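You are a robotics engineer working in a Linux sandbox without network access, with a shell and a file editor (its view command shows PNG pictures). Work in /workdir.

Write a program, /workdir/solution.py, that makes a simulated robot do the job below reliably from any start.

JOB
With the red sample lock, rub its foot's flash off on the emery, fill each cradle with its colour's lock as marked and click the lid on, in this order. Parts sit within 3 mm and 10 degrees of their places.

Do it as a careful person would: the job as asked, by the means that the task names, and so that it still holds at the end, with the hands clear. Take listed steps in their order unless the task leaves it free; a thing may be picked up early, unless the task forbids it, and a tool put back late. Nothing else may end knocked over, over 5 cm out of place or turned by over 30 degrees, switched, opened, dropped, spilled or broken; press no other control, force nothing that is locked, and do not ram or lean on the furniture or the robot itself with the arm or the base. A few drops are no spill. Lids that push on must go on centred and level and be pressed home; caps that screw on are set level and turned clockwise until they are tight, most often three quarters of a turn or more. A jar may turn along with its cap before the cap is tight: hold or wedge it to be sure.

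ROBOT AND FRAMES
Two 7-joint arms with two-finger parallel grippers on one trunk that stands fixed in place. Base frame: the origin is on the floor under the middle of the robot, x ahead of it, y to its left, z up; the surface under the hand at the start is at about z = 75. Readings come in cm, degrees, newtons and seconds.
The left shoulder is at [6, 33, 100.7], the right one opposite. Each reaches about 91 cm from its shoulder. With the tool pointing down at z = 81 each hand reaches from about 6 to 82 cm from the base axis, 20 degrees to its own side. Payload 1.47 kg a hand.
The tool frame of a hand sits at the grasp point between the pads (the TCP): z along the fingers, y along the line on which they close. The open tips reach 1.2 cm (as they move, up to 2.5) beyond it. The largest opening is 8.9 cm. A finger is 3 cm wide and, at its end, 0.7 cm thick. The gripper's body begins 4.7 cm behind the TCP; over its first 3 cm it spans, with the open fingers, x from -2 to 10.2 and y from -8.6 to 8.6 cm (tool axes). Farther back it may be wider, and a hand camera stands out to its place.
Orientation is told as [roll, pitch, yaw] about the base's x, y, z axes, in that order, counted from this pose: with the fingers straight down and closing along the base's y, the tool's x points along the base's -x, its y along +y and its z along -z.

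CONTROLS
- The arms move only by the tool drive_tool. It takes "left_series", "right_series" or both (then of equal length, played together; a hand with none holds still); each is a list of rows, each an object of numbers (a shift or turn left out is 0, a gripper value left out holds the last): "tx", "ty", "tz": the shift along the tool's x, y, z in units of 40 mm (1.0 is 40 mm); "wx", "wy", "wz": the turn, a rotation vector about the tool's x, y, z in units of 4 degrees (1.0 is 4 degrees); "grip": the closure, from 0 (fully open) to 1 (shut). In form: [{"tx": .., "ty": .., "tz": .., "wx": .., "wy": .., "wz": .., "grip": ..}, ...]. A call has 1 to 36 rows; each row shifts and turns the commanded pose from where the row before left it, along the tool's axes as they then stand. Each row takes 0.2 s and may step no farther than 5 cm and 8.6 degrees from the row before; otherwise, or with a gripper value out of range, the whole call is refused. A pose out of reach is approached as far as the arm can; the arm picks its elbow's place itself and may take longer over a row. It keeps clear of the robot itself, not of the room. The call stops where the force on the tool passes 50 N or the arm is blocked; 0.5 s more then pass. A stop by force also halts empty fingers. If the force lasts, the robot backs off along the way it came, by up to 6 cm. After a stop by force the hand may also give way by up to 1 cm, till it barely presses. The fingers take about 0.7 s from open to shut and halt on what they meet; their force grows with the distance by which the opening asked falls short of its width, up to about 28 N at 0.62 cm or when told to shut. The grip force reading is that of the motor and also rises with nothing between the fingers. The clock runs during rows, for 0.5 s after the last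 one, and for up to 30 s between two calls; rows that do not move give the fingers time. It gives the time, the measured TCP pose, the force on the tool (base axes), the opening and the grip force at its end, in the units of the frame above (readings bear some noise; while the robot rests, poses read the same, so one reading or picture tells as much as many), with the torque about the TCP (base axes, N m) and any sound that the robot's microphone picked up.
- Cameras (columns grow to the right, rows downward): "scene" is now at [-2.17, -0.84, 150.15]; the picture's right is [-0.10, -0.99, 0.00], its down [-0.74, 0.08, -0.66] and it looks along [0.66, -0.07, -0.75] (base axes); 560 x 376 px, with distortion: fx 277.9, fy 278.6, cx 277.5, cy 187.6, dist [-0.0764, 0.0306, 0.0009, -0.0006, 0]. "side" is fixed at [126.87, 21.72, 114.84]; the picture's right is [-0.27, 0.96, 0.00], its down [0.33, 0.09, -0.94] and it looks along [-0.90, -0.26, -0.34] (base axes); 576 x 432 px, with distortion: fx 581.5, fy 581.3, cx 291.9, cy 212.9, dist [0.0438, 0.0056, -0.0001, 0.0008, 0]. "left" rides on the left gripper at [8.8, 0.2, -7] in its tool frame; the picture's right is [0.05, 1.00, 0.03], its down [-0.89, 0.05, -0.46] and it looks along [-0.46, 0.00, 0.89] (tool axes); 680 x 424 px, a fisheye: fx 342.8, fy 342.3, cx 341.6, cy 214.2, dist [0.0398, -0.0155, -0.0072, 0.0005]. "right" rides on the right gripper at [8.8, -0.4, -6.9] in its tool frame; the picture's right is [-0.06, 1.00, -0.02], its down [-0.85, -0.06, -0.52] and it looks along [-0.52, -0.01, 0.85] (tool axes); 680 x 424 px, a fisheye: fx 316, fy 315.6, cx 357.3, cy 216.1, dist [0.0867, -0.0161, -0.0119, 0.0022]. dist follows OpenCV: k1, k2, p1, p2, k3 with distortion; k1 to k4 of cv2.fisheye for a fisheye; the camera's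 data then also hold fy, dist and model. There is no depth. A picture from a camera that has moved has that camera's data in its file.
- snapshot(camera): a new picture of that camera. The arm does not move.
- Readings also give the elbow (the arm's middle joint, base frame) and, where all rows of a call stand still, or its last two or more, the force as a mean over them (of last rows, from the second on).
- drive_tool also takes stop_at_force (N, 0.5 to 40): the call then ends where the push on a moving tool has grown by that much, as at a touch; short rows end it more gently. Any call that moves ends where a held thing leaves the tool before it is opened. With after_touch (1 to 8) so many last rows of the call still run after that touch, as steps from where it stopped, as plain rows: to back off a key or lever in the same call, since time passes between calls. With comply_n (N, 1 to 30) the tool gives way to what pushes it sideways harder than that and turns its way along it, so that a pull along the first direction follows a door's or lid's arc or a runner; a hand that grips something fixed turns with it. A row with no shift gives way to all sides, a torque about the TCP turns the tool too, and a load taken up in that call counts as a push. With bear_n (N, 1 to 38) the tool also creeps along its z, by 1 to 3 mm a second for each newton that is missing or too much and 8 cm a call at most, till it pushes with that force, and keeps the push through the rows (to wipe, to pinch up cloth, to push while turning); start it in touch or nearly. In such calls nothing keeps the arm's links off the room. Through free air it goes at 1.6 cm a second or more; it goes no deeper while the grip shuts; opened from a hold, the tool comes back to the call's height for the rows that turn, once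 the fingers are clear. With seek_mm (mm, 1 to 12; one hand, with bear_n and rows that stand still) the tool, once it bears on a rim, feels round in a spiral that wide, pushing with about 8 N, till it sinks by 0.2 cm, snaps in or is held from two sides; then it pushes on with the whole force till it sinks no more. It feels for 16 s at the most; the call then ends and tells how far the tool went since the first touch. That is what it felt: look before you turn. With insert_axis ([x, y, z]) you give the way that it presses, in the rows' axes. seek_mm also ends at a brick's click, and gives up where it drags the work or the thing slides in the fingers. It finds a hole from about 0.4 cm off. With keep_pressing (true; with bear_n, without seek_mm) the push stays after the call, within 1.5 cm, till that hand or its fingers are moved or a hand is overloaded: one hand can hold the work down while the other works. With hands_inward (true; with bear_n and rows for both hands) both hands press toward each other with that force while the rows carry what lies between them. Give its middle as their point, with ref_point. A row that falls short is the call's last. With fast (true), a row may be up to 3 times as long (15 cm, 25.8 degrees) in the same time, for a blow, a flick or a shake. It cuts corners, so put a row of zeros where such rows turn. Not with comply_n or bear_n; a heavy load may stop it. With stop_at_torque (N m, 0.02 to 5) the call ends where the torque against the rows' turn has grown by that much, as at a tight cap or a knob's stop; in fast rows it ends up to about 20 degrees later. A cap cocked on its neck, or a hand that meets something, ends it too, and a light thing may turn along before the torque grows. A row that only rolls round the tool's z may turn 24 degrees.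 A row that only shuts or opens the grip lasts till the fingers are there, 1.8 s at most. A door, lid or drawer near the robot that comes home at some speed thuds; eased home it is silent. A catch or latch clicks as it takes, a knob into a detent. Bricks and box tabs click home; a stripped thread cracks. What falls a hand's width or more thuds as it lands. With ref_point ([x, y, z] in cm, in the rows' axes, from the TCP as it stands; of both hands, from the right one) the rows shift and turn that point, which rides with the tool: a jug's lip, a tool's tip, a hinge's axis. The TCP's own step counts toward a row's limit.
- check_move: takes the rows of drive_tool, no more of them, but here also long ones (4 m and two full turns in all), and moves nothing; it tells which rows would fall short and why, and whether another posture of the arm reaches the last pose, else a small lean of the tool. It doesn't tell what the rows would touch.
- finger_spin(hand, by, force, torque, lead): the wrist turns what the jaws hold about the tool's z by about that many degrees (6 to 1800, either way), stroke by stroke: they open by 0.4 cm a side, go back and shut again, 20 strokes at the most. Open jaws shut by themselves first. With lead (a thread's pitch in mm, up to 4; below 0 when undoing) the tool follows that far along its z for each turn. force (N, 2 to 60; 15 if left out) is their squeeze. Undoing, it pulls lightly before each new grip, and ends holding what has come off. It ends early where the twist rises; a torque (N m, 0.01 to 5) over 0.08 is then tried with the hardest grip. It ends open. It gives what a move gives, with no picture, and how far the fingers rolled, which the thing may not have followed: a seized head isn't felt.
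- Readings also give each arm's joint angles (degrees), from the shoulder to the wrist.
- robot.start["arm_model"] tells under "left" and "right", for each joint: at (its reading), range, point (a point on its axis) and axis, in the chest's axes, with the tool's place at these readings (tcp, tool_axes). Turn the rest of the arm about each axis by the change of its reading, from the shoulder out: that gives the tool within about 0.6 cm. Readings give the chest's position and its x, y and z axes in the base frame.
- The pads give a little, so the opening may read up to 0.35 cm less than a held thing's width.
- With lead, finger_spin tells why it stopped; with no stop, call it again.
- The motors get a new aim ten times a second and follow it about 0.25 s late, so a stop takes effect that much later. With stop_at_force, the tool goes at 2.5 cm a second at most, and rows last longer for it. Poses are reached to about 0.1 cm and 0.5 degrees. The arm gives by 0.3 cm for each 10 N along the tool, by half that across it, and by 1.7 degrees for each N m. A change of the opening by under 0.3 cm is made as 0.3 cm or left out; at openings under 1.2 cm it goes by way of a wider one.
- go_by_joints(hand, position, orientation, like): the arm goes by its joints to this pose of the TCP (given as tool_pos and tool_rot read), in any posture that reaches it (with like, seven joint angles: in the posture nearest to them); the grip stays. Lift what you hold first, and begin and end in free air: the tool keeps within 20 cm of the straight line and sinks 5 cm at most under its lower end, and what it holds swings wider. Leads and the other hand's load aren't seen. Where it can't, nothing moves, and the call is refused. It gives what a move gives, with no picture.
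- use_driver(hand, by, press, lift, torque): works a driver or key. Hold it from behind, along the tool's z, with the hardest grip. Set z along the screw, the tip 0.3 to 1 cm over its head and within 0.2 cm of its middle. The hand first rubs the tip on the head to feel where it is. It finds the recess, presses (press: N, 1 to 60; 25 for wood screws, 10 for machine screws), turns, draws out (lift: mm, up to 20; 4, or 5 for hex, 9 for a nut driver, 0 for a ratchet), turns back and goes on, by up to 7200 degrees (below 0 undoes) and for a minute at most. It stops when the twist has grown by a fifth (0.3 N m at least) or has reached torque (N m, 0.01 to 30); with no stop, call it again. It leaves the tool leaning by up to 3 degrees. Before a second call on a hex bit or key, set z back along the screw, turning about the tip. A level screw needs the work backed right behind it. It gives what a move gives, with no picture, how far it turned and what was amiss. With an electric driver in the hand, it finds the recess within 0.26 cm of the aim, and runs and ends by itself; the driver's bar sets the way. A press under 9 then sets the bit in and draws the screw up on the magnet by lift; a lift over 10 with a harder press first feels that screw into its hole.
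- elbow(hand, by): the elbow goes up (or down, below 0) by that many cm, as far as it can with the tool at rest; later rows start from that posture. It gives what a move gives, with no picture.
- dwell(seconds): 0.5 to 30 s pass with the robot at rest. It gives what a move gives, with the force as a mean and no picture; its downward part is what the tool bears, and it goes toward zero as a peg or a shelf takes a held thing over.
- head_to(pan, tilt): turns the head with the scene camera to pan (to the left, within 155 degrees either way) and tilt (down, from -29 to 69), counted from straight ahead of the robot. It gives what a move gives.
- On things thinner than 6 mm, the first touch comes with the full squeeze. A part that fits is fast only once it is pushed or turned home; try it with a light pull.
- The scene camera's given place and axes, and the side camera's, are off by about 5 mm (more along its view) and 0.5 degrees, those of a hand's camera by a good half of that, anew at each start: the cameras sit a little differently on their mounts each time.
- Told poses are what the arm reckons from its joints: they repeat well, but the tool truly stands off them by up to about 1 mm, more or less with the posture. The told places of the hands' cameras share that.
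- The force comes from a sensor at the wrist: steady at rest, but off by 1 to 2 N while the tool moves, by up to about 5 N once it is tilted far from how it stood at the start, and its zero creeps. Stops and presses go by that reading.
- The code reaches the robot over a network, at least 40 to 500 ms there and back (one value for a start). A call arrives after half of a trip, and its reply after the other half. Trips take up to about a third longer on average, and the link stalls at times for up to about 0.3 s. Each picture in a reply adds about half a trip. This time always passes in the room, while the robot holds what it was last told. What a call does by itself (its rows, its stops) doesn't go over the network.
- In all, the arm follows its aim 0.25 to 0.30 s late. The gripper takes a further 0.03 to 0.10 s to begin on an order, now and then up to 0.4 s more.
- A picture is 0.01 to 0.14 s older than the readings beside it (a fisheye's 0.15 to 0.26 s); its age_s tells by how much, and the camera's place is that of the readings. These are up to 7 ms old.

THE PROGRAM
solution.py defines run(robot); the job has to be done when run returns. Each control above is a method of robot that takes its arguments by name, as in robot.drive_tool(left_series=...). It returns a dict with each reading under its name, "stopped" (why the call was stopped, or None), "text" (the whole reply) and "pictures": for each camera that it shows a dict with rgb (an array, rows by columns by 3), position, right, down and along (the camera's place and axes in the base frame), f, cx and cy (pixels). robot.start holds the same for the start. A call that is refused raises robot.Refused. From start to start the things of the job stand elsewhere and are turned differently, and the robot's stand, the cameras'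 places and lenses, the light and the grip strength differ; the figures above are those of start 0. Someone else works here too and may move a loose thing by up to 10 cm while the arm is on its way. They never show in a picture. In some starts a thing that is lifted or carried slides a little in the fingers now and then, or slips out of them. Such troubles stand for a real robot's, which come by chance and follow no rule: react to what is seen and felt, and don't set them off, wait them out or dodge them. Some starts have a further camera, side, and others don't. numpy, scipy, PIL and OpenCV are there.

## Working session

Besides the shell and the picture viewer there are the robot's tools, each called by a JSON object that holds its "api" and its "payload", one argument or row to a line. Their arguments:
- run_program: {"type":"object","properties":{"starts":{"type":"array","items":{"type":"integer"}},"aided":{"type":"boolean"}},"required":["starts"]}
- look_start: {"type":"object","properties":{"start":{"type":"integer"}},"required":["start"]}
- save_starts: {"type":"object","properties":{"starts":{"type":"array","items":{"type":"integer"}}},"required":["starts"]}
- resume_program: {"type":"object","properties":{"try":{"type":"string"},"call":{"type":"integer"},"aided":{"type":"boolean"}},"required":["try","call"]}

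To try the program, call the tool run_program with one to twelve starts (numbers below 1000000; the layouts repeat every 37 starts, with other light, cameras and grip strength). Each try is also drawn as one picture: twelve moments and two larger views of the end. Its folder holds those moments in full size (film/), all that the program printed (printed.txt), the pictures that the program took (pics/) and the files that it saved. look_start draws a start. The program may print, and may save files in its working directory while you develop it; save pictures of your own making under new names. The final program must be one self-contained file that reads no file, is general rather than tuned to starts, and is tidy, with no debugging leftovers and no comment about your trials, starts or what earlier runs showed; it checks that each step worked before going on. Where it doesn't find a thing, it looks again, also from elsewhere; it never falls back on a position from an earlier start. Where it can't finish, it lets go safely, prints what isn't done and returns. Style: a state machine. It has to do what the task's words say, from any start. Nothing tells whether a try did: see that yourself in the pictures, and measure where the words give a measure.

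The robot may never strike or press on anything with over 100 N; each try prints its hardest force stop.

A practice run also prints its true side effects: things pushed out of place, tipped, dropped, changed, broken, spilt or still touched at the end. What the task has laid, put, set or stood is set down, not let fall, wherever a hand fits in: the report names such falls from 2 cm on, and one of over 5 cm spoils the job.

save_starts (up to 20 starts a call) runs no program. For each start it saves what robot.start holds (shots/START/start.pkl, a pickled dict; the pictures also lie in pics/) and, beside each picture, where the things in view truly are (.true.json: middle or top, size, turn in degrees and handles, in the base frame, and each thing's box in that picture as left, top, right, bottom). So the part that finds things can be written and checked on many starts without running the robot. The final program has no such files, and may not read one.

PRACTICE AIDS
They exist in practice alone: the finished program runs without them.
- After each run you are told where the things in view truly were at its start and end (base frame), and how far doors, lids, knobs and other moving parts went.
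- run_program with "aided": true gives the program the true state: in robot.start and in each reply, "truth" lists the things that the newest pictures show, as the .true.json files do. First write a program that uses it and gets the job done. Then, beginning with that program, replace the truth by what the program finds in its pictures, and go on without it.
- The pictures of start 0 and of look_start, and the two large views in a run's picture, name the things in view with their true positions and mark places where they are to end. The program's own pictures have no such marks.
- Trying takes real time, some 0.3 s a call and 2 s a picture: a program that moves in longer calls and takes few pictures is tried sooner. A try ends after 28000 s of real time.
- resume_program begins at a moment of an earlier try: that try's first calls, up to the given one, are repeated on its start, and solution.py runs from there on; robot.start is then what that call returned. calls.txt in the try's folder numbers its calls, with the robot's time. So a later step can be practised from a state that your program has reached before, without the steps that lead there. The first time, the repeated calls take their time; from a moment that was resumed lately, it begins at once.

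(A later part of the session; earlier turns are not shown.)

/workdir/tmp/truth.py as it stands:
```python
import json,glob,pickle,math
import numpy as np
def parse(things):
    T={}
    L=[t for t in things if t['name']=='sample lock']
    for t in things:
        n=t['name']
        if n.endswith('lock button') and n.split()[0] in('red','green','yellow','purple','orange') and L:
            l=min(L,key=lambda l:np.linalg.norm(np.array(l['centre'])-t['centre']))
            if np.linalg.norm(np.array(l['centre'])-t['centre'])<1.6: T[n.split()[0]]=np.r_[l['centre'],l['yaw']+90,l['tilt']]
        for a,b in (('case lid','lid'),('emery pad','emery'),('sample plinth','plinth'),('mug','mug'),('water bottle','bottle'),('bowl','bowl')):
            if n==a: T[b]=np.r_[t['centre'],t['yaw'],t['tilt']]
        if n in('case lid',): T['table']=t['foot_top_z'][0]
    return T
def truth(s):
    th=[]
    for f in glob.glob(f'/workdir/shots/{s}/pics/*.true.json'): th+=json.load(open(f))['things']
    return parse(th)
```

```bash
cd /workdir && cat src/e_bench.py
```

```text
# ---------------------------------------------------------------- grasps
# A grasp is the tool's position and axes in the frame of the thing, and a cost.

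def leaning_grasp(flip, tilt, corner_x, corner_z, width, cost, roll=0):
    """A grasp across the thing, given by where the fingertips' lowest corners are."""
    axes = downward(flip, tilt)
    offset = [corner_x, 0, corner_z] - axes @ [1.5 if tilt < 0 else -1.5, 0, tip_length(width)]
    pivot = UP * LOCK_RADIUS
    return turn('x', roll) @ (offset - pivot + UP * abs(roll) * 0.03) + pivot, turn('x', roll) @ axes, cost


def grasps_for(name):
    """A thing's grasps; the first one of a lock leaves its foot standing out, for rubbing."""
    if name == 'lid':
        grasps, width, depth, floor = [], SIZES['lid'][1], 1.6, 0.4
        variants = [(middle, 0, abs(middle) * 0.6) for middle in (0, -2, 2, -4, 4)]
    else:
        width, depth, floor = 2 * LOCK_RADIUS, 0.5, 0.0
        grasps = [leaning_grasp(180, -6, 2.38, floor, width, 9.0)]
        variants = [(-0.25, 0, 0.0), (-0.25, -7, 4.0), (-0.25, 7, 4.0)]
    for flip, tilt, (middle, roll, cost) in itertools.product((0, 180), (0, 12, -12, 22, -22, 32, 42, 52), variants):
        slope = math.tan(math.radians(abs(tilt))) + 1e-9
        corner = (min(depth / slope, 3) - depth * slope) / 2 * (-1 if (tilt < 0) != (flip > 0) else 1)
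        grasps.append(leaning_grasp(flip, tilt, middle + corner, floor, width, cost + (tilt / 25) ** 2, roll))
    return tuple(np.array(column) for column in zip(*grasps))


def pose_at(place, offsets, axes):
    return to_world(place, offsets), turn('z', place[3]) @ axes


# ---------------------------------------------------------------- the bench

class Bench:
    """What is known of the things on the table, and how the working arm moves among them."""

    def __init__(self, robot):
        readings = dict(robot.start)
        self.arms = {side: Arm(robot, side, readings) for side in ('left', 'right')}
        self.arm = None
        self.table = ROUGH_TABLE
        self.places = {}  # of the things that lie or stand free on the table
        self.held = None  # the held thing's name, and the tool's position and axes in its frame
        self.worktop = None  # points that are known to be on the table
        self.setbacks = 0  # since the last step that was done
        head = robot.start['pictures']['scene']
        gaze = np.array(head['along'])
        self.centre = head['position'] + gaze * (self.table - head['position'][2]) / gaze[2]

    def room(self, arm, joints, width, ignore=()):
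        """For each posture, how far each of the arm's balls is over whatever is under it."""
        middles, radii = arm.chain.balls(joints, width)
        ground = np.full(middles.shape[:2], self.table)
        for name, place in self.places.items():
            if name not in ignore:
                over = gap_to(name, place, middles) < 0.7 * radii + 1.2
                ground[over] = np.maximum(ground[over], place[2] + SIZES[name][2])
        return middles[..., 2] - radii - ground

    def rate(self, arm, positions, axes, width, margin, ignore=()):
        """The costs of poses: infinite where out of reach or too near something, and higher where
        the arm is cramped or comes low beyond the job's things, among whatever else stands there."""
        joints, reached = arm.chain.inverse(positions, axes)
        known = [footprint(name, place) for name, place in self.places.items()]
        known += [self.centre] + [each.chain.shoulder for each in self.arms.values()]
        walls = ConvexHull(np.vstack(known)[:, :2]).equations
        middles, radii = arm.chain.balls(joints, width)
        beyond = (middles[..., :2] @ walls[:, :2].T + walls[:, 2]).max(2) + radii
        costs = np.maximum(beyond - 0.6 * (middles[..., 2] - self.table), 0).max(1) / 4
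        slack = np.degrees(np.minimum(joints - arm.chain.low, arm.chain.high - joints))
        costs += np.maximum(1 - slack / 15, 0).sum(1)
        fits = self.room(arm, joints, width, ignore)[:, 6:].min(1) > margin
        return np.where(reached & fits, costs, np.inf), joints

    def travel(self, position, axes):
        """Go to a pose the way the joints would, raised wherever hand or load need that to clear things."""
        arm = self.arm
        goal = arm.chain.inverse(position[None], axes[None])[0][0]
        path = np.linspace(arm.joints, goal, math.ceil(np.degrees(np.abs(goal - arm.joints)).max() / 5) + 2)
        tcp, tool, _, _ = arm.chain.forward(path)
        tcp += np.linspace(arm.position - tcp[0], position - tcp[-1], len(path))
        lowest = fingertips(arm.width)
        if self.held:
            name, offset, grasp = self.held
            lowest = np.r_[lowest, (footprint(name, np.zeros(4)) - offset - UP * SAG * (name == 'lid')) @ grasp]
            level = Rotation.from_rotvec(np.cross(tool @ grasp[2], UP)).as_matrix() @ tool
            joints, reached = arm.chain.inverse(tcp, level)
            if name == 'lid' and reached.all():
                path, tool = joints, level
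        gaps = np.minimum(self.room(arm, path, arm.width).min(1) - 1,
                          (tool[:, 2] @ lowest.T).min(1) + tcp[:, 2] - self.table - HOVER)
        arm.follow([*zip(tcp - np.outer(gaps.clip(None, 0), UP), tool), (position, axes)])
        if not self.held and abs(arm.joints[2]) > 0.25 and \
                self.room(arm, np.linspace(arm.joints, goal, 9), arm.width).min() > 1.2:
            arm.jump(position, axes)

    def perch(self):
        """The pose, high over the work, by which the working arm comes and goes."""
        shoulder = self.arm.chain.shoulder
        bearing = heading(self.centre - shoulder)
        reach = np.clip(np.linalg.norm((self.centre - shoulder)[:2]), 42, 58)
        return to_world(np.r_[shoulder[:2], ROUGH_TABLE + 32, bearing], [reach, 0, 0]), downward(bearing + 180)

    def park(self, arm):
        outward = np.sign(arm.chain.shoulder[1])
        if arm is self.arm:
            self.travel(*self.perch())
        else:
            arm.move(np.maximum(arm.position, [-np.inf, -np.inf, ROUGH_TABLE + 32]))
        arm.jump(np.array([30, 45 * outward, ROUGH_TABLE + 32]), downward(110 * outward))
        self.arm = None

    def use(self, arm):
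        """Make this the working arm; the other one waits out of its way."""
        if self.arm is not arm:
            if self.arm:
                self.park(self.arm)
            self.arm = arm
            arm.open_to(NARROW)
            arm.jump(*self.perch())

    def look_at(self, points, distance, sight=-UP, yaw=None):
        """Take a picture of these points from a good pose, looking along `sight` if the arm can."""
        arm, target = self.arm, points.mean(0)
        arm.open_to(NARROW)
        last, camera = arm.last_view, arm.last_view.from_tool()
        yaws, tilts, ups, rights = np.transpose(list(itertools.product(
            range(-180, 180, 15), (-20, 0, 20), (22, 12, 2), (-25, 0, 25))))
        axes = turn('z', yaws[:, None]) @ TOOL_DOWN @ turn('y', tilts[:, None])
        sights = (axes @ camera.axes @ turn('xy', np.c_[ups, rights]))[..., 2]
        over_tips = (axes @ (camera.origin - box((-1.5, 1.5), [0], [2.5])).T)[:, 2].max(1)
        distances = np.maximum(distance, (self.table + HOVER + over_tips - target[2]) / -sights[:, 2])
        positions = target - sights * distances[:, None] - axes @ camera.origin
        shown = last.shows(last.project((points - positions[:, None]) @ axes @ last.tool_axes.T + last.tool_pos))
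        costs, joints = self.rate(arm, positions, axes, arm.width, 1.5)
        costs += np.degrees(np.arccos(np.clip(sights @ sight, -1, 1))) / 10 + distances / 3 + np.abs(rights) / 50
        costs += 25 * (1 - shown.mean(1))
        costs += np.abs(joints - arm.joints).max(1) / 2 if yaw is None else np.abs(wrap(yaws - yaw)) / 15
        best = costs.argmin()
        if costs[best] == np.inf:
            raise Setback('no pose gives a view')
        self.travel(positions[best], axes[best])
        return arm.look()

    def grasp_costs(self, arm, name, place, on=None):
        """The cost of each of a thing's grasps, were it at this place (and on that other thing)."""
        offsets, axes, _ = grasps_for(name)
        width = WIDE if name == 'lid' else NARROW
        positions, axes = pose_at(place, offsets, axes)
        costs, joints = self.rate(arm, positions, axes, width, 0.5, (name,))
        costs[~arm.chain.inverse(positions + UP * HOVER, axes)[1]] = np.inf
        tips = arm.chain.balls(joints, width)[0][:, :6]
        for other, there in self.places.items():
            if other not in (name, on):
                costs += 25 * np.maximum(0.4 - gap_to(other, there, tips).min(1), 0)
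        return costs

    def free_places(self, name):
        """Places on the worktop to set a thing down on, as handy as may be for either arm or both."""
        worktop = self.worktop
        walls = ConvexHull(worktop[:, :2]).equations
        spots = box(*[np.arange(worktop[:, k].min(), worktop[:, k].max()) for k in (0, 1)], [self.table])
        free = (spots[:, :2] @ walls[:, :2].T + walls[:, 2]).max(1) < -SIZES[name][1]
        for other, place in self.places.items():
            if other != name:
                free &= gap_to(other, place, spots) > SIZES[name][0] / 2 + 2.5
        if not free.any():
            return []
        left, right = (np.linalg.norm(spots[free] - arm.chain.shoulder, axis=1) for arm in self.arms.values())
        picks = {np.abs(reach - 55).argmin() for reach in (left, right, np.maximum(left, right))}
        return [np.r_[spots[free][pick], yaw] for pick in picks for yaw in range(0, 360, 30)]

    def route(self, name, goal_costs):
        """The arm and grasp with which to take a thing, and the place where it has to be set down
        and taken anew (None if one grasp serves both ends). `goal_costs` rates an arm's grasps at the goal."""
        arms, own = list(self.arms.values()), grasps_for(name)[2]
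        own = own + np.random.default_rng(self.setbacks).random(len(own)) * self.setbacks  # another way each time
        here = np.array([self.grasp_costs(arm, name, self.places[name]) + own + 1.5 * (arm is not self.arm)
                         for arm in arms])
        goal = np.array([goal_costs(arm) for arm in arms])
        options = [(here + goal, None)]
        if (here + goal).min() > here.min() + (goal + own).min() + 4:
            for place in self.free_places(name):
                between = np.array([self.grasp_costs(arm, name, place) for arm in arms])
                options.append((here + between + (between + goal + own).min() + 4, place))
        costs, place = min(options, key=lambda option: option[0].min())
        if costs.min() == np.inf:
            raise Setback(f'no way to carry the {name}')
        side, grasp = np.unravel_index(costs.argmin(), costs.shape)
        return arms[side], grasp, place

    def carry(self, place, height):
        """Bring the held thing over a place."""
        position, axes = pose_at(place, *self.held[1:])
        self.travel(position + UP * height, axes)
        self.check_hold()

    def holding(self):
        return self.held and abs(self.arm.width - SIZES[self.held[0]][1]) < 0.4

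    def check_hold(self):
        if not self.holding():
            raise Setback(f'the {self.held[0]} is not in the hand')

    def held_place(self):
        _, offset, grasp = self.held
        axes = self.arm.axes @ grasp.T
        return np.r_[self.arm.position - axes @ offset, heading(axes[:, 0])]

    def hover(self, name, place, offset, axes):
        self.arm.open_to(WIDE if name == 'lid' else NARROW)
        self.travel(*pose_at(place, offset + UP * HOVER, axes))

    def grip(self, name, place, offset, axes):
        """From the hover, come down round a thing and shut the fingers on it."""
        arm = self.arm
        if name == 'lid':
            arm.approach(*pose_at(place, offset, axes))
        else:
            arm.approach(*pose_at(place, offset + UP * 0.4, axes))
            arm.touch(0.8)
            log('ground', arm.position[2] - place[2] - offset[2])
            if arm.position[2] - place[2] - offset[2] > 0.3:
                raise Setback(f'the fingers do not get down beside the {name}')
        arm.drive([{'grip': 1.0}])
        self.held = name, offset + [to_local(place, arm.position)[0] - offset[0], 0, 0], axes
        self.places.pop(name, None)
        self.check_hold()

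    def lower(self, place, gap):
        """Lower the held thing from `gap` over a place until it touches; gives how high over it that was."""
        position, axes = pose_at(place, *self.held[1:])
        self.arm.approach(position + UP * gap, axes)
        self.arm.touch(gap + 0.4)
        self.check_hold()
        return self.arm.position[2] - position[2]

    def let_go(self):
        self.arm.open_to(WIDE if self.held[0] == 'lid' else NARROW - 0.2)
        self.held = None
        self.arm.rise(HOVER)

    def set_down(self, place):
        self.carry(place, HOVER)
        log('down', self.lower(place, SIZES[self.held[0]][2]))
        self.places[self.held[0]] = place
        self.let_go()
```

```bash
cd /workdir && cat src/f_job.py; cat dev/dbg.py; cat tmp/ed.py tmp/lib.py tmp/sum.py
```

```text
# ---------------------------------------------------------------- the job

class Job(Bench):
    """The state machine. Each state is a method that returns the next state."""

    def __init__(self, robot):
        super().__init__(robot)
        self.robot = robot
        self.order = None  # the cradles' colours along the plinth's +x
        self.hues = dict(HUES)
        self.origin = None  # where the held thing was taken from
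        self.rubbed, self.smooth, self.filled, self.covered = 0, False, [], False
        self.step = self.prepare  # the state to go back to after a setback

    # ------------------------------------------------------------ finding things

    def calibrate(self):
        """Find how the working hand's camera sits, from its pictures of the fingers over the cloth."""
        arm, yaws, fits = self.arm, [None, 90, -90, 180, 45, -45], []
        while not arm.calibrated:
            views = [self.look_at(self.centre[None], 16, yaw=yaws.pop(0))]
            arm.open_to(8.89)
            views.append(arm.look())
            arm.open_to(NARROW)
            fits.append(fit_camera(views))
            error, support = max(fits, key=lambda fit: fit[1])
            log('calib', arm.side, *fits[-1])
            if support > 0.5 or not yaws:
                arm.camera_error, arm.calibrated = error * (support > 0.25), True

    def wide_looks(self, middle):
        """Pictures from high up: turning over one spot first, then all round it."""
        area = box((-8, 8), (-8, 8), [0]) + middle
        for yaw in (None, 90, -90, 180):
            yield self.look_at(area, 28, yaw=yaw)
        for bearing in (90, -90, 180, 135, -135, 0, 45, -45):
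            yield self.look_at(area + turn('z', bearing) @ [15, 0, 0], 35)

    def loose_locks(self, view):
        plinth = self.places['plinth']
        return [(hue, place) for hue, place in spot_locks(view, self.table)
                if 0 < gap_to('plinth', plinth, place[:3]) < 30]

    def spot(self, view, name, guess):
        """A thing's rough place in this view, or None."""
        if name == 'plinth':
            readings = [reading for reading in spot_plinth(view, self.table) if self.order in (None, reading[1])]
            return readings[0][0] if readings else None
        if name in HUES:
            loose = [colour for colour in HUES if colour not in self.filled]
            alike = [place for hue, place in self.loose_locks(view) if abs(wrap(hue - self.hues[name])) < 25
                     and name == min(loose, key=lambda colour: abs(wrap(hue - self.hues[colour])))]
            return min(alike, key=lambda place: np.linalg.norm(place[:3] - guess), default=None)
        place, score = spot_block(view, self.table, name)
        log('block', name, place, score)
        return place if score > 0.6 else None

    def shape_of(self, name):
        if name == 'plinth':
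            return plinth_shape(self.order, self.filled)
        return lid_shape() if name == 'lid' else lock_shape(MIXES[name])

    def refine(self, view, name, rough):
        """A thing's exact place in a close view, or None if its outline isn't there."""
        if name in HUES:
            place, support = fit_lock(view, name, rough)
            log('lock', name, place, support, necking(view, place))
            return place if support > 0.36 and 0.09 < necking(view, place) < 0.45 else None
        if name == 'emery' or self.order is None:
            return rough
        place, support = fit_shape(view, self.shape_of(name), rough, (14, 8, 5, 3, 2))
        log('fit', name, place, support)
        return place if support > 0.35 else None

    def locate(self, name):
        """Find a thing anew from close by, looking round from farther off while it isn't there."""
        guess = self.places.get(name, self.places.get('plinth', self.centre))[:3]
        wide, yaws = self.wide_looks(guess), itertools.cycle((None, None, 90, -90, 180, 45, -135))
        for _ in range(20):
            before = self.places.get(name)
            if before is None:
                view = next(wide, None)
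                if view is None:
                    break
            else:
                points = footprint(name, before, 5)
                points += np.sign(points - before[:3]) * 0.8 + UP * SIZES[name][2] / 2
                view = self.look_at(points, 12 if name in HUES or name == 'plinth' and self.order else 20, yaw=next(yaws))
            found = self.spot(view, name, guess)
            settled = found is not None and before is not None and np.linalg.norm((found - before)[:2]) < 2.5
            if settled:
                found = self.refine(view, name, found)
            self.places.pop(name, None)
            if found is not None:
                self.places[name] = found
                if settled:
                    return view
        raise Setback(f'the {name} is not to be seen')

    def read_plinth(self):
        """Read the cradles' colours and the marked side, and take the table's height from the plinth."""
        view = self.locate('plinth')
        (other, _), (place, order) = sorted(spot_plinth(view, self.table), key=lambda row: lettering(view, row[0]))[-2:]
        marked = lettering(view, place) > 2 * lettering(view, other)
        log('letters', lettering(view, place), lettering(view, other), order)
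        place, support = fit_shape(view, plinth_shape(order, []), place, (14, 8, 5, 3, 2), True)
        if not marked or support < 0.4:
            self.look_at(place[None, :3], 20, yaw=heading(self.arm.axes[:, 1]))
            raise Setback("the plinth's marks can't be read")
        self.places['plinth'], self.order, self.table = place, order, place[2]

    def find_locks(self):
        """Look round until five locks are seen, and tell their colours from each other."""
        seen = []
        for view in self.wide_looks((self.centre + self.places['plinth'][:3]) / 2):
            seen += [(hue, place) for hue, place in self.loose_locks(view)
                     if all(np.linalg.norm((place - other)[:2]) > 1.5 for _, other in seen)]
            for name in {'emery', 'lid'} - set(self.places):
                found = self.spot(view, name, None)
                if found is not None:
                    self.places[name] = found
            misses = wrap(np.subtract.outer(list(HUES.values()), [hue for hue, _ in seen]))
            colours, matches = linear_sum_assignment(misses ** 2)
            if (np.abs(misses[colours, matches]) < (16, 16, 20, 35, 35)[:len(colours)]).sum() == len(HUES):
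                for colour, match in zip(HUES, matches):
                    self.hues[colour], self.places[colour] = seen[match]
                log('hues', list(self.hues.values()), len(seen))
                return
        raise Setback('not all locks are to be seen')

    # ------------------------------------------------------------ handling

    def second_look(self, name):
        """From just over a thing, make sure that it is still there and refine its place."""
        before = self.places[name]
        place, support = fit_shape(self.arm.look(), self.shape_of(name), before)
        log('second', name, place - before, support)
        if support < 0.3 or np.linalg.norm((place - before)[:3]) > 0.8:
            raise Setback(f'the {name} is no longer where it was')
        self.places[name] = place
        return place

    def take(self, name, goal_costs):
        """Take a thing so that it can be brought to its goal, shifting it first if need be."""
        for _ in range(3):
            self.locate(name)
            arm, grasp, stopover = self.route(name, goal_costs)
            log('route', name, arm.side, grasp, stopover)
            offset, axes, _ = (column[grasp] for column in grasps_for(name))
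            self.use(arm)
            self.calibrate()
            self.hover(name, self.places[name], offset, axes)
            self.origin = self.second_look(name)
            self.grip(name, self.origin, offset, axes)
            arm.rise(HOVER)
            log('shift0', held_shift(arm.look(), *self.held[1:]), arm.width)
            self.check_hold()
            if stopover is None:
                return grasp
            self.set_down(stopover)
        raise Setback(f'no good grasp of the {name}')

    def take_back(self, name, place, offset, axes):
        """Lift a thing that does not sit right off the plinth again."""
        self.hover(name, place, offset, axes)
        self.grip(name, place, offset, axes)
        raise Setback(f'the {name} did not sit right')

    def rub_pose(self, arm):
        """The best pose with the red lock's foot on the middle of the emery, and its cost."""
        offset, axes, _ = (column[0] for column in grasps_for('red'))
        foot = axes.T @ ([LOCK_DRUMS[0][0], 0, LOCK_RADIUS] - offset)
        axes = np.array([downward(yaw, RUB_TILT) for yaw in range(0, 360, 6)])
        positions = self.places['emery'][:3] + UP * (SIZES['emery'][2] + 0.1) - axes @ foot
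        costs = sum(self.rate(arm, positions + shift, axes, 1.05, 0.2, ('red',))[0]
                    for shift in (axes[..., 1] * STROKE, axes[..., 1] * -STROKE, UP * 3)) / 3
        best = costs.argmin()
        return positions[best], axes[best], costs[best]

    def feel(self, point, yaw):
        """Touch down on a point with the shut fingertips; gives how high over it they met something."""
        arm = self.arm
        options = list(itertools.product(range(0, 360, 30), (0, 15, -15, 30, 45)))
        axes = np.array([downward(yaw + swing, tilt) for swing, tilt in options])
        positions = np.array([point - each @ [-1.5 * np.sign(tilt), 0, tip_length(0)]
                              for each, (_, tilt) in zip(axes, options)])
        costs, joints = self.rate(arm, positions + UP, axes, 0, 1.5)
        costs += [abs(wrap(swing, 180)) / 30 + abs(tilt) / 20 for swing, tilt in options]
        best = (costs + np.abs(joints - arm.joints).max(1)).argmin()
        if costs[best] == np.inf:
            raise Setback('no pose to touch down from')
        arm.open_to(0)
        self.travel(positions[best] + UP * 2, axes[best])
        arm.touch(2.9)
        return arm.position[2] - positions[best][2]

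    # ------------------------------------------------------------ states

    def prepare(self):
        for arm in self.arms.values():
            self.park(arm)
        return self.survey

    def survey(self):
        self.use(self.arms['left' if self.centre[1] > -25 else 'right'])
        self.calibrate()
        self.read_plinth()
        self.find_locks()
        for name in ('lid', 'emery'):
            if name not in self.places:
                self.locate(name)
        self.worktop = np.vstack([footprint(name, place) for name, place in self.places.items()])
        for place in self.free_places('red')[:1]:
            self.table += self.feel(place[:3], 0)
            log('table', self.table, self.table - place[2])
            self.arm.rise(HOVER)
        for place in self.places.values():
            place[2] = self.table
        return self.rub

    def rub(self):
        self.locate('emery')
        only_first = np.r_[-9, np.full(len(grasps_for('red')[2]) - 1, np.inf)]
        self.take('red', lambda arm: only_first + self.rub_pose(arm)[2])
        arm = self.arm
        position, axes, _ = self.rub_pose(arm)
        self.travel(position + UP * 3, axes)
        self.check_hold()
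        log('rubq', np.degrees(arm.joints), self.room(arm, arm.joints[None], arm.width).min())
        view = arm.look()
        rgb, seen = view.sample(footprint('emery', self.places['emery'], 15)[None] + UP * SIZES['emery'][2])
        log('dark', (rgb[seen][:, 2] < 0.75).mean(), seen.mean(), 'shift', held_shift(view, *self.held[1:]))
        arm.approach(position + UP * 0.8, axes)
        if not arm.touch(1.4, 2):
            raise Setback('the emery is not under the lock')
        log('rubtouch', arm.position - position)
        contact = arm.position[2]
        strokes = [{'ty': way * STROKE / 8} for way in (1, 1, -1, -1, -1, -1, 1, 1)] * 4
        for _ in range(6):
            reply = arm.bear(strokes, RUB_FORCE)
            log('rub', arm.position[2] - contact, arm.force, reply['stopped'])
            self.check_hold()
            if arm.position[2] < contact - 0.45:  # the lock has crept back; the fingers would rub next
                break
        arm.rise(3)
        log('shift', held_shift(arm.look(), *self.held[1:]))
        self.rubbed += 1
        self.set_down(self.origin)
        return self.inspect

    def inspect(self):
        self.locate('red')
        place = self.places['red']
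        view = self.look_at(footprint('red', place) + UP * LOCK_RADIUS, 12, turn('z', place[3]) @ [0.77, 0, -0.64])
        place, support = fit_shape(view, self.shape_of('red'), place)
        log('flash', flash_left(view, place), support, to_local(place, view.origin))
        self.smooth = flash_left(view, place) < 0.11
        if self.smooth:
            return self.review
        return self.rub if self.rubbed < 8 else self.give_up

    def review(self):
        view = self.locate('plinth')
        log('review', [neck_in_cradle(view, self.cradle(colour)) for colour in self.filled])
        return self.fill if len(self.filled) < len(HUES) else self.cover

    def cradle(self, colour):
        plinth, place = self.places['plinth'], seat(self.order.index(colour))
        return np.r_[to_world(plinth, place[:3]), plinth[3] + place[3]]

    def fill(self):
        colour = min(sorted(set(HUES) - set(self.filled)), key=lambda each: np.linalg.norm(
            self.places.get(each, self.centre)[:3] - self.arm.chain.shoulder))
        _, axes, costs = grasps_for(colour)
        unfit = np.where((np.abs(axes[:, 2, 1]) > 0.01) | (np.arange(len(costs)) == 0), np.inf, 0)
        self.take(colour, lambda arm: self.grasp_costs(arm, colour, self.cradle(colour), 'plinth') + unfit)
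        _, offset, axes = self.held
        goal = self.cradle(colour)
        self.carry(np.r_[to_world(goal, [-1.5 * np.sign(axes[0, 0]), 0, 0]), goal[3]], HOVER - SEAT)
        self.second_look('plinth')
        shift = held_shift(self.arm.last_view, offset, axes)
        log('shift1', shift)
        if abs(shift) > 0.45:
            raise Setback(f'the {colour} lock has slid in the fingers')
        self.held = colour, offset - [shift, 0, 0], axes
        height = self.lower(self.cradle(colour), 1.2)
        log('placed', colour, height)
        self.arm.look()
        self.let_go()
        self.filled.append(colour)
        return self.review

    def cover(self):
        def goals():
            return [self.places['plinth'] + [0, 0, LID_HOME, flip] for flip in (0, 180)]

        def costs(arm):
            return np.array([self.grasp_costs(arm, 'lid', goal, 'plinth') for goal in goals()])

        index = self.take('lid', lambda arm: costs(arm).min(0))
        arm, (_, offset, axes) = self.arm, self.held
        goal = goals()[costs(arm)[:, index].argmin()]
        self.carry(goal, HOVER + SAG - LID_HOME)
        view, expected = arm.look(), self.held_place()
        place, support = max((fit_shape(view, lid_shape(), expected - [0, 0, sunk, 0], (14, 8, 5, 3, 2), True)
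                              for sunk in (0, 0.5, 1, 1.5)), key=lambda fit: fit[1])
        slide = to_local(expected, place[:3]) * [1, 0, 1]
        log('inhand', to_local(expected, place[:3]), place[3] - expected[3], support)
        if support < 0.2:
            raise Setback('the lid has turned in the fingers')
        self.held = 'lid', offset - slide * (np.abs(slide) > 0.2), axes
        arm.sounds.clear()
        height = self.lower(goal, 1.8)
        arm.look()
        log('lid', height)
        if height > 0.15:
            reply = arm.bear([{}] * 4, 4, seek_mm=3)
            log('seek', to_local(goal, self.held_place()[:3]), reply['stopped'])
            arm.look()
        self.laid = self.held_place(), *self.held[1:]
        self.let_go()
        return self.press

    def press(self):
        arm, place = self.arm, self.laid[0]
        top = np.r_[place[:2], self.table + LID_HOME + SIZES['lid'][2]]
        log('lidtop', self.feel(top, place[3]))
        for force in (10, 16, 24, 31, 38):
            if 'snap' not in arm.sounds:
                arm.bear([{}] * 8, force)
                log('press', force, arm.sounds, arm.force)
        arm.rise(3)
        for x in (-5, 5):
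            log('lidend', self.feel(top + turn('z', place[3]) @ [x, 0, 0], place[3]))
            arm.rise(2)
        arm.look()
        if 'snap' not in arm.sounds:
            self.step = self.cover
            self.take_back('lid', *self.laid)
        self.covered = True
        return self.finish

    def recover(self):
        """Get the hand free and see anew how things stand, then take up the step that failed."""
        if self.arm:
            self.arm.rise(max(self.table + 7 - self.arm.position[2], 1))
            self.free_hand()
            if 'lid' in self.places:
                self.locate('lid')
        return self.review if self.step in (self.fill, self.cover) else self.step

    def free_hand(self):
        if self.holding():
            self.set_down(self.origin)
        elif self.held:
            self.places[self.held[0]] = np.r_[self.held_place()[:2], self.table, self.held_place()[3]]
            self.held = None
        self.arm.open_to(NARROW)

    def give_up(self):
        undone = [] if self.smooth else ["rubbing the red lock's flash off"]
        undone += [f'filling the {colour} cradle' for colour in HUES if colour not in self.filled]
        print('Not done:', ', '.join(undone + ['clicking the lid on']))
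        return self.finish

    def finish(self):
        if self.arm:
            self.free_hand()
            self.park(self.arm)

    def run(self):
        state = self.prepare
        while state:
            if state != self.recover:
                self.step = state
            try:
                following = state()
                if state not in (self.recover, self.review, self.cover):
                    self.setbacks = 0
                state = following
            except (Setback, self.robot.Refused) as trouble:
                print(f'{state.__name__}: {trouble}')
                log('SETBACK', state.__name__, trouble)
                self.setbacks += 1
                if state == self.finish:
                    return
                state = self.recover if self.setbacks < 6 else self.give_up


def run(robot):
    Job(robot).run()


# ---- debugging
import pickle
_S = {'n': 0, 'job': None, 'T': {}, 'f': open('log.txt', 'w')}
def _fmt(a):
    if isinstance(a, (float, np.floating)): return '%.2f' % a
    if isinstance(a, (np.ndarray, list, tuple)): return '[' + ' '.join(_fmt(x) for x in a) + ']'
    return str(a)
def log(*a):
    print('#%d' % (_S['n'] - 1), *[_fmt(x) for x in a], file=_S['f'], flush=True)
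def _look(self):
    d = self.robot.snapshot(camera=self.side); j = _S['job']
    import inspect
    who = [f.function for f in inspect.stack(0)[1:6] if f.function not in ('look_at', 'run', '_run')][:2]
    pickle.dump(dict(pic=d['pictures'][self.side], pos=self.position, axes=self.axes, width=self.width, err=self.camera_error,
                     truth=parse(d.get('truth') or []), side=self.side, held=j.held, places=dict(j.places), table=j.table,
                     filled=list(j.filled)), open('%03d_%s.pkl' % (_S['n'], '-'.join(who)), 'wb'))
    _S['n'] += 1
    for k, t in parse(d.get('truth') or []).items():
        if k == 'table': continue
        if j.held and j.held[0] == k: _S['T'].pop(k, None); continue
        o = _S['T'].get(k)
        if o is not None and np.linalg.norm(o[:3] - t[:3]) > 0.25: log('MOVED', k, o, t)
        _S['T'][k] = t
    self.last_view = self._view(d['pictures'][self.side])
    return self.last_view
Arm.look = _look
_drive0 = Arm.drive
def _drive(self, rows, **o):
    r = _drive0(self, rows, **o)
    if r.get('heard') or (r['stopped'] and o.get('stop_at_force', 9) > 3): log('CALL', r.get('heard'), '|', r['stopped'], self.position, self.width)
    return r
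Arm.drive = _drive
def run(robot):
    _S['job'] = Job(robot)
    _S['job'].run()
def sub(f,a,b):
    s=open(f).read(); assert s.count(a)==1,(f,a,s.count(a)); open(f,'w').write(s.replace(a,b))
def between(f,a,b,new):
    s=open(f).read(); i=s.index(a); j=s.index(b,i) if b else len(s); open(f,'w').write(s[:i]+new+s[j:])
A,B,C,D,E_,F=['/workdir/src/'+n+'.py' for n in ('a_geo','b_view','c_fit','d_arm','e_bench','f_job')]
import sys,glob,pickle,time; sys.path[:0]=['/workdir/dev','/workdir/tmp']
for f in sorted(glob.glob('/workdir/src/*.py')): exec(compile(open(f).read(),f,'exec'))
from truth import *
from mont import *
np.set_printoptions(suppress=True,linewidth=170,precision=2)
def loadv(f):
    d=pickle.load(open(f,'rb')); return View(d['pic'],d['pos'],d['axes'],d['width']).corrected(d.get('err',np.zeros(6))),d
def tablez(T):
    for k in T:
        if k in HUES: return T[k][2]-.53
    return T.get('table',75)
def u8(x): return np.clip(x*200,0,255).astype(np.uint8)
def log(*a): pass
exec(open('/workdir/tmp/lib.py').read())
import re
O=['green','yellow','red','purple','orange']
for r in sum([sorted(glob.glob('/workdir/runs/%s*'%a),key=lambda r:int(r.split('start')[1])) for a in sys.argv[1:]],[]):
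    out=[]
    for l in open(r+'/log.txt'):
        w=l.split()
        if w[1] in('SETBACK','MOVED','inhand','lid','seek','lidtop','lidend','table'): out.append(l.strip()[:120].replace('.00',''))
        elif w[1]=='CALL': out.append(' '.join(w[:3]+w[10:18]))
        elif w[1] in('flash','rub','shift1','press'): out.append(w[1][0]+w[2])
    print(r.split('/')[-1],'; '.join(out)[:1800],'\n')
```

View /workdir/start0/pics/000_scene.png

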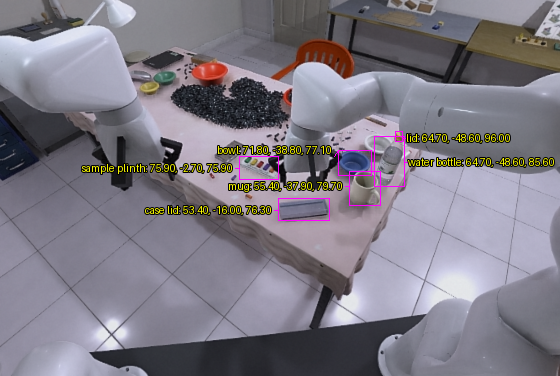

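```bash
cd /workdir && python3 tmp/sum.py 020; ls runs | tail -20; ls runs/020_start0 | head -80; cat tmp/truth.py
```

```text
020_start0 #7 table 75.02 -0.10; r-0.68; f0.15; r-0.64; f0.11; r-0.72; f0.18; r-0.68; f0.20; r-0.72; f0.05; s-0.11; s-0.05; s-0.13; s-0.07; s-0.03; #99 inhand [-0.02 0.03 -0.28] -0.16 0.83; #100 lid -0.08; #100 lidtop 0.05; p10; p16; #100 CALL snap; p24; #100 lidend -0.07; #100 lidend -0.06 

020_start1 #14 table 74.22 -0.21; r-0.39; r-0.55; f0.49; r-0.38; r-0.50; f0.06; s-0.03; s-0.03; s-0.07; s0.01; s-0.05; #68 inhand [0 0.03 -0.37] 0.04 0.57; #69 lid 0.24; #69 seek [0.27 -0.08 0.19] None; #70 MOVED red [50.70 39.60 76.20 189 89] [50.80 39.30 76.20 190 89]; #70 MOVED purple [51.20 36.90 76.20 190 89] [51.40 36.70 76.20 189 89]; #70 MOVED yellow [50.30 42.40 76.20 189 89] [50.40 42.10 76.20 189 89]; #70 MOVED orange [51.70 34.20 76.20 190 89] [51.90 33.80 76.20 189 89]; #70 lidtop 0.16; p10; #70 CALL snap; p16; #70 lidend 0.05; #70 lidend 0.02 

020_start5 #14 table 74.77 -0.14; r-0.32; r-0.39; r-0.41; r-0.44; r-0.47; f0.05; s-0.07; s0.05; s0.01; s-0.07; s-0.13; #64 inhand [0.44 -0.01 -0.79] 0.22 0.51; #65 lid -0.20; #65 lidtop 0.35; p10; p16; p24; p31; p38; #65 lidend 0.13; #65 lidend 0.55; #66 MOVED orange [47.40 34.50 76.70 176 90] [47.70 34.50 76.70 176 90]; #66 MOVED purple [47.60 37.20 76.70 176 90] [47.90 37.20 76.70 176 90]; #66 MOVED red [47.90 40.20 76.70 176 90] [48.20 40.20 76.70 176 90]; #66 MOVED plinth [46.90 40.10 75.70 -94 0] [47.20 40.10 75.70 -94 0]; #66 MOVED yellow [48.10 42.90 76.70 176 90] [48.40 42.90 76.70 177 90]; #66 MOVED green [48.30 45.80 76.70 176 90] [48.60 45.80 76.70 176 90]; #66 SETBACK press the lid did not sit right; #67 MOVED lid [47.30 40.70 76.70 86 2] [46.90 14.70 76.10 -56 0]; #67 MOVED orange [47.70 34.50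 76.70 176 90] [47.40 34.50 76.70 176 90]; #67 MOVED purple [47.90 37.20 76.70 176 90] [47.60 37.20 76.70 176 90]; #67 MOVED red [48.20 40.20 76.70 176 90] [47.90 40.20 76.70 176 90]; #67 MOVED yellow [48.40 42.90 76.70 177 90] [48 43 76.70 176 90]; #72 MOVED green [48.60 45.80 76.70 176 90] [48.30 45.80 76.70 176 90]; #76 inhand [0.05 -0.01 -0.10] 0.04 0.75; #77 MOVED green [48.30 45.80 76.70 176 90] [48.20 45.50 76.70 176 90]; #77 lid 0.44; #77 seek [0.16 0.07 0.19] None; #78 MOVED yellow [47.90 42.90 76.70 176 90] [48.10 42.70 76.70 177 90]; #78 MOVED orange [47.30 34.40 76.70 176 90] [47.50 34.20 76.70 176 90]; #78 lidtop 0.10; p10; #78 CALL snap; p16; #78 lidend -0.02; #78 lidend 0 

020_start6 #10 table 74.42 -0.04; r-0.27; r-0.27; r-0.29; r-0.31; r-0.33; r-0.45; f0.05; s0.23; s0.11; s0.03; s-0.09; s-0.01; #55 inhand [-0.14 0.04 0] 0.11 0.68; #56 lid 0.12; #56 lidtop 0.11; p10; p16; #56 CALL snap; p24; #56 lidend -0.01; #56 lidend 0.01 

020_start7 #10 table 75.46 -0.13; r-0.25; r-0.27; r-0.41; r-0.45; r-0.48; f0.02; s0.01; s-0.03; s0.01; s-0.11; s0.07; #53 inhand [0.13 -0.01 -0.13] -0.01 0.63; #54 lid 0.19; #54 seek [-0.41 0.01 0.14] None; #55 MOVED red [49.90 37.70 77.40 136 90] [50.10 38 77.40 137 90]; #55 MOVED plinth [49.10 38.40 76.40 -133 0] [49.50 38.70 76.40 -133 0]; #55 MOVED yellow [51.70 39.80 77.40 137 90] [52.10 40.20 77.40 137 90]; #55 MOVED purple [47.90 35.60 77.40 137 90] [48.30 36 77.40 137 90]; #55 MOVED green [53.70 41.90 77.40 137 90] [53.90 42.20 77.40 137 90]; #55 MOVED orange [45.90 33.50 77.40 137 90] [46.40 34 77.40 137 90]; #55 lidtop 0.12; p10; #55 CALL snap; p16; #55 lidend 0.02; #55 lidend -0.01 

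020_start8 #8 table 76 -0.18; #10 SETBACK rub no way to carry the red; #13 SETBACK rub no way to carry the red; #16 SETBACK rub no way to carry the red; #19 SETBACK rub no way to carry the red; #22 SETBACK rub no way to carry the red; #25 SETBACK rub no way to carry the red 

015_start1
016_start12
016_start16
016_start18
016_start22
016_start6
016_start8
017_start0
017_start4
018_start1
018_start2
018_start3
018_start5
019_start3
020_start0
020_start1
020_start5
020_start6
020_start7
020_start8
000_calibrate-survey.pkl
001_calibrate-survey.pkl
002_wide_looks-locate.pkl
003_locate-read_plinth.pkl
004_wide_looks-find_locks.pkl
005_wide_looks-find_locks.pkl
006_wide_looks-locate.pkl
007_locate-survey.pkl
008_locate-rub.pkl
009_locate-take.pkl
010_second_look-take.pkl
011_take-rub.pkl
012_locate-take.pkl
013_second_look-take.pkl
014_take-rub.pkl
015_rub-<module>.pkl
016_rub-<module>.pkl
017_locate-inspect.pkl
018_inspect-<module>.pkl
019_locate-rub.pkl
020_locate-take.pkl
021_second_look-take.pkl
022_take-rub.pkl
023_rub-<module>.pkl
024_rub-<module>.pkl
025_locate-inspect.pkl
026_inspect-<module>.pkl
027_locate-rub.pkl
028_locate-take.pkl
029_second_look-take.pkl
030_take-rub.pkl
031_rub-<module>.pkl
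032_rub-<module>.pkl
033_locate-inspect.pkl
034_inspect-<module>.pkl
035_locate-rub.pkl
036_locate-take.pkl
037_second_look-take.pkl
038_take-rub.pkl
039_rub-<module>.pkl
040_rub-<module>.pkl
041_locate-inspect.pkl
042_inspect-<module>.pkl
043_locate-rub.pkl
044_locate-take.pkl
045_second_look-take.pkl
046_take-rub.pkl
047_rub-<module>.pkl
048_rub-<module>.pkl
049_locate-inspect.pkl
050_inspect-<module>.pkl
051_locate-review.pkl
052_locate-take.pkl
053_second_look-take.pkl
054_take-fill.pkl
055_second_look-fill.pkl
056_fill-<module>.pkl
057_locate-review.pkl
058_locate-take.pkl
059_second_look-take.pkl
060_take-fill.pkl
061_locate-take.pkl
062_second_look-take.pkl
063_take-fill.pkl
064_second_look-fill.pkl
065_fill-<module>.pkl
066_locate-review.pkl
067_locate-take.pkl
068_second_look-take.pkl
069_take-fill.pkl
070_locate-take.pkl
071_second_look-take.pkl
072_take-fill.pkl
073_second_look-fill.pkl
074_fill-<module>.pkl
075_locate-review.pkl
076_locate-take.pkl
077_second_look-take.pkl
078_take-fill.pkl
079_locate-take.pkl
import json,glob,pickle,math
import numpy as np
def parse(things):
    T={}
    L=[t for t in things if t['name']=='sample lock']
    for t in things:
        n=t['name']
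        if n.endswith('lock button') and n.split()[0] in('red','green','yellow','purple','orange') and L:
            l=min(L,key=lambda l:np.linalg.norm(np.array(l['centre'])-t['centre']))
            if np.linalg.norm(np.array(l['centre'])-t['centre'])<1.6: T[n.split()[0]]=np.r_[l['centre'],l['yaw']+90,l['tilt']]
        for a,b in (('case lid','lid'),('emery pad','emery'),('sample plinth','plinth'),('mug','mug'),('water bottle','bottle'),('bowl','bowl')):
            if n==a: T[b]=np.r_[t['centre'],t['yaw'],t['tilt']]
        if n in('case lid',): T['table']=t['foot_top_z'][0]
    return T
def truth(s):
    th=[]
    for f in glob.glob(f'/workdir/shots/{s}/pics/*.true.json'): th+=json.load(open(f))['things']
    return parse(th)
```

```bash
cd /workdir && cat tmp/sh.py; grep -h -E "rubq|dark|rubtouch| rub |press " runs/020_start{0,1,6}/log.txt | head -50; ls runs/020_start{1,5,6,7}/*_rub-* ; python3 tmp/sh.py 020_start0/015 $(for s in 1 5 6; do ls runs/020_start$s/*_rub-* | head -1 | sed 's#runs/##; s#_rub.*##'; done)
```

```text
exec(open('tmp/lib.py').read())
mont([u8(loadv(glob.glob('runs/'+f+'*.pkl')[0])[0].rgb) for f in sys.argv[1:]],cols=3,k=.66)
#14 rubq [54.20 94.80 -83.40 71.10 -27.80 -19.00 116.30] 3.49
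#15 dark 0.65 0.19 shift 0.09
#15 rubtouch [-0.04 -0.02 0.11]
#15 rub -0.68 [-0.50 1.90 5.20] None
#22 rubq [53.90 95.50 -84.30 70.60 -27.90 -19.30 117.90] 3.37
#23 dark 0.64 0.17 shift 0.13
#23 rubtouch [0.03 0.03 0.09]
#23 rub -0.64 [0.20 3.60 6.50] None
#30 rubq [53.50 95.00 -83.80 70.40 -27.60 -19.70 116.90] 3.58
#31 dark 0.62 0.16 shift 0.01
#31 rubtouch [0.03 -0.05 0.13]
#31 rub -0.72 [0.40 1.70 6.20] None
#38 rubq [53.50 95.30 -84.40 70.00 -29.20 -19.40 118.70] 3.42
#39 dark 0.63 0.17 shift 0.09
#39 rubtouch [-0.02 0.06 0.11]
#39 rub -0.68 [-0.20 3.60 6.60] None
#46 rubq [55.10 90.10 -77.10 69.30 -36.40 -8.80 119.60] 3.39
#47 dark 0.61 0.17 shift 0.09
#47 rubtouch [0.06 -0.10 0.14]
#47 rub -0.72 [-0.20 3.40 7.00] None
#100 press 10 [] [-2.40 -0.80 9.40]
#100 press 16 [] [-4.20 -1.80 15.40]
#100 press 24 [snap] [-8.90 -3.20 24.40]
#18 rubq [20.90 54.40 -30.20 91.80 -38.90 80.50 135.50] 3.42
#19 dark 0.56 0.20 shift 0.19
#19 rubtouch [0.06 -0.04 0.07]
#19 rub -0.39 [-2.30 -2.70 6.50] None
#19 rub -0.55 [-2.30 -3.40 7.40] None
#29 rubq [39.80 63.40 -52.50 99.80 -22.90 66.00 124.60] 3.50
#30 dark 0.70 0.19 shift 0.07
#30 rubtouch [-0.08 -0.03 0.04]
#30 rub -0.38 [-2.60 -3.40 7.20] None
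#30 rub -0.50 [-2.20 -2.90 5.60] None
#70 press 10 [] [-3.10 -1.20 9.80]
#70 press 16 [snap] [-6.30 -0.50 15.40]
#14 rubq [18.20 51.80 -17.80 89.30 -46.70 87.00 139.40] 3.57
#15 dark 0.91 0.25 shift 0.31
#15 rubtouch [-0.05 -0.03 0.02]
#15 rub -0.27 [-2.70 -3.00 8.20] None
#15 rub -0.27 [-2.30 -2.90 7.20] None
#15 rub -0.29 [-2.30 -2.60 6.80] None
#15 rub -0.31 [-3.70 -2.60 9.60] None
#15 rub -0.33 [-3.20 -2.80 8.70] None
#15 rub -0.45 [-2.60 -2.50 7.40] None
#56 press 10 [] [-3.40 -1.10 9.30]
#56 press 16 [] [-5.40 -0.80 16.50]
#56 press 24 [snap] [-9.70 -0.50 24.30]
runs/020_start1/019_rub-<module>.pkl
runs/020_start1/020_rub-<module>.pkl
runs/020_start1/030_rub-<module>.pkl
runs/020_start1/031_rub-<module>.pkl
runs/020_start5/019_rub-<module>.pkl
runs/020_start5/020_rub-<module>.pkl
runs/020_start6/015_rub-<module>.pkl
runs/020_start6/016_rub-<module>.pkl
runs/020_start7/015_rub-<module>.pkl
runs/020_start7/016_rub-<module>.pkl
```

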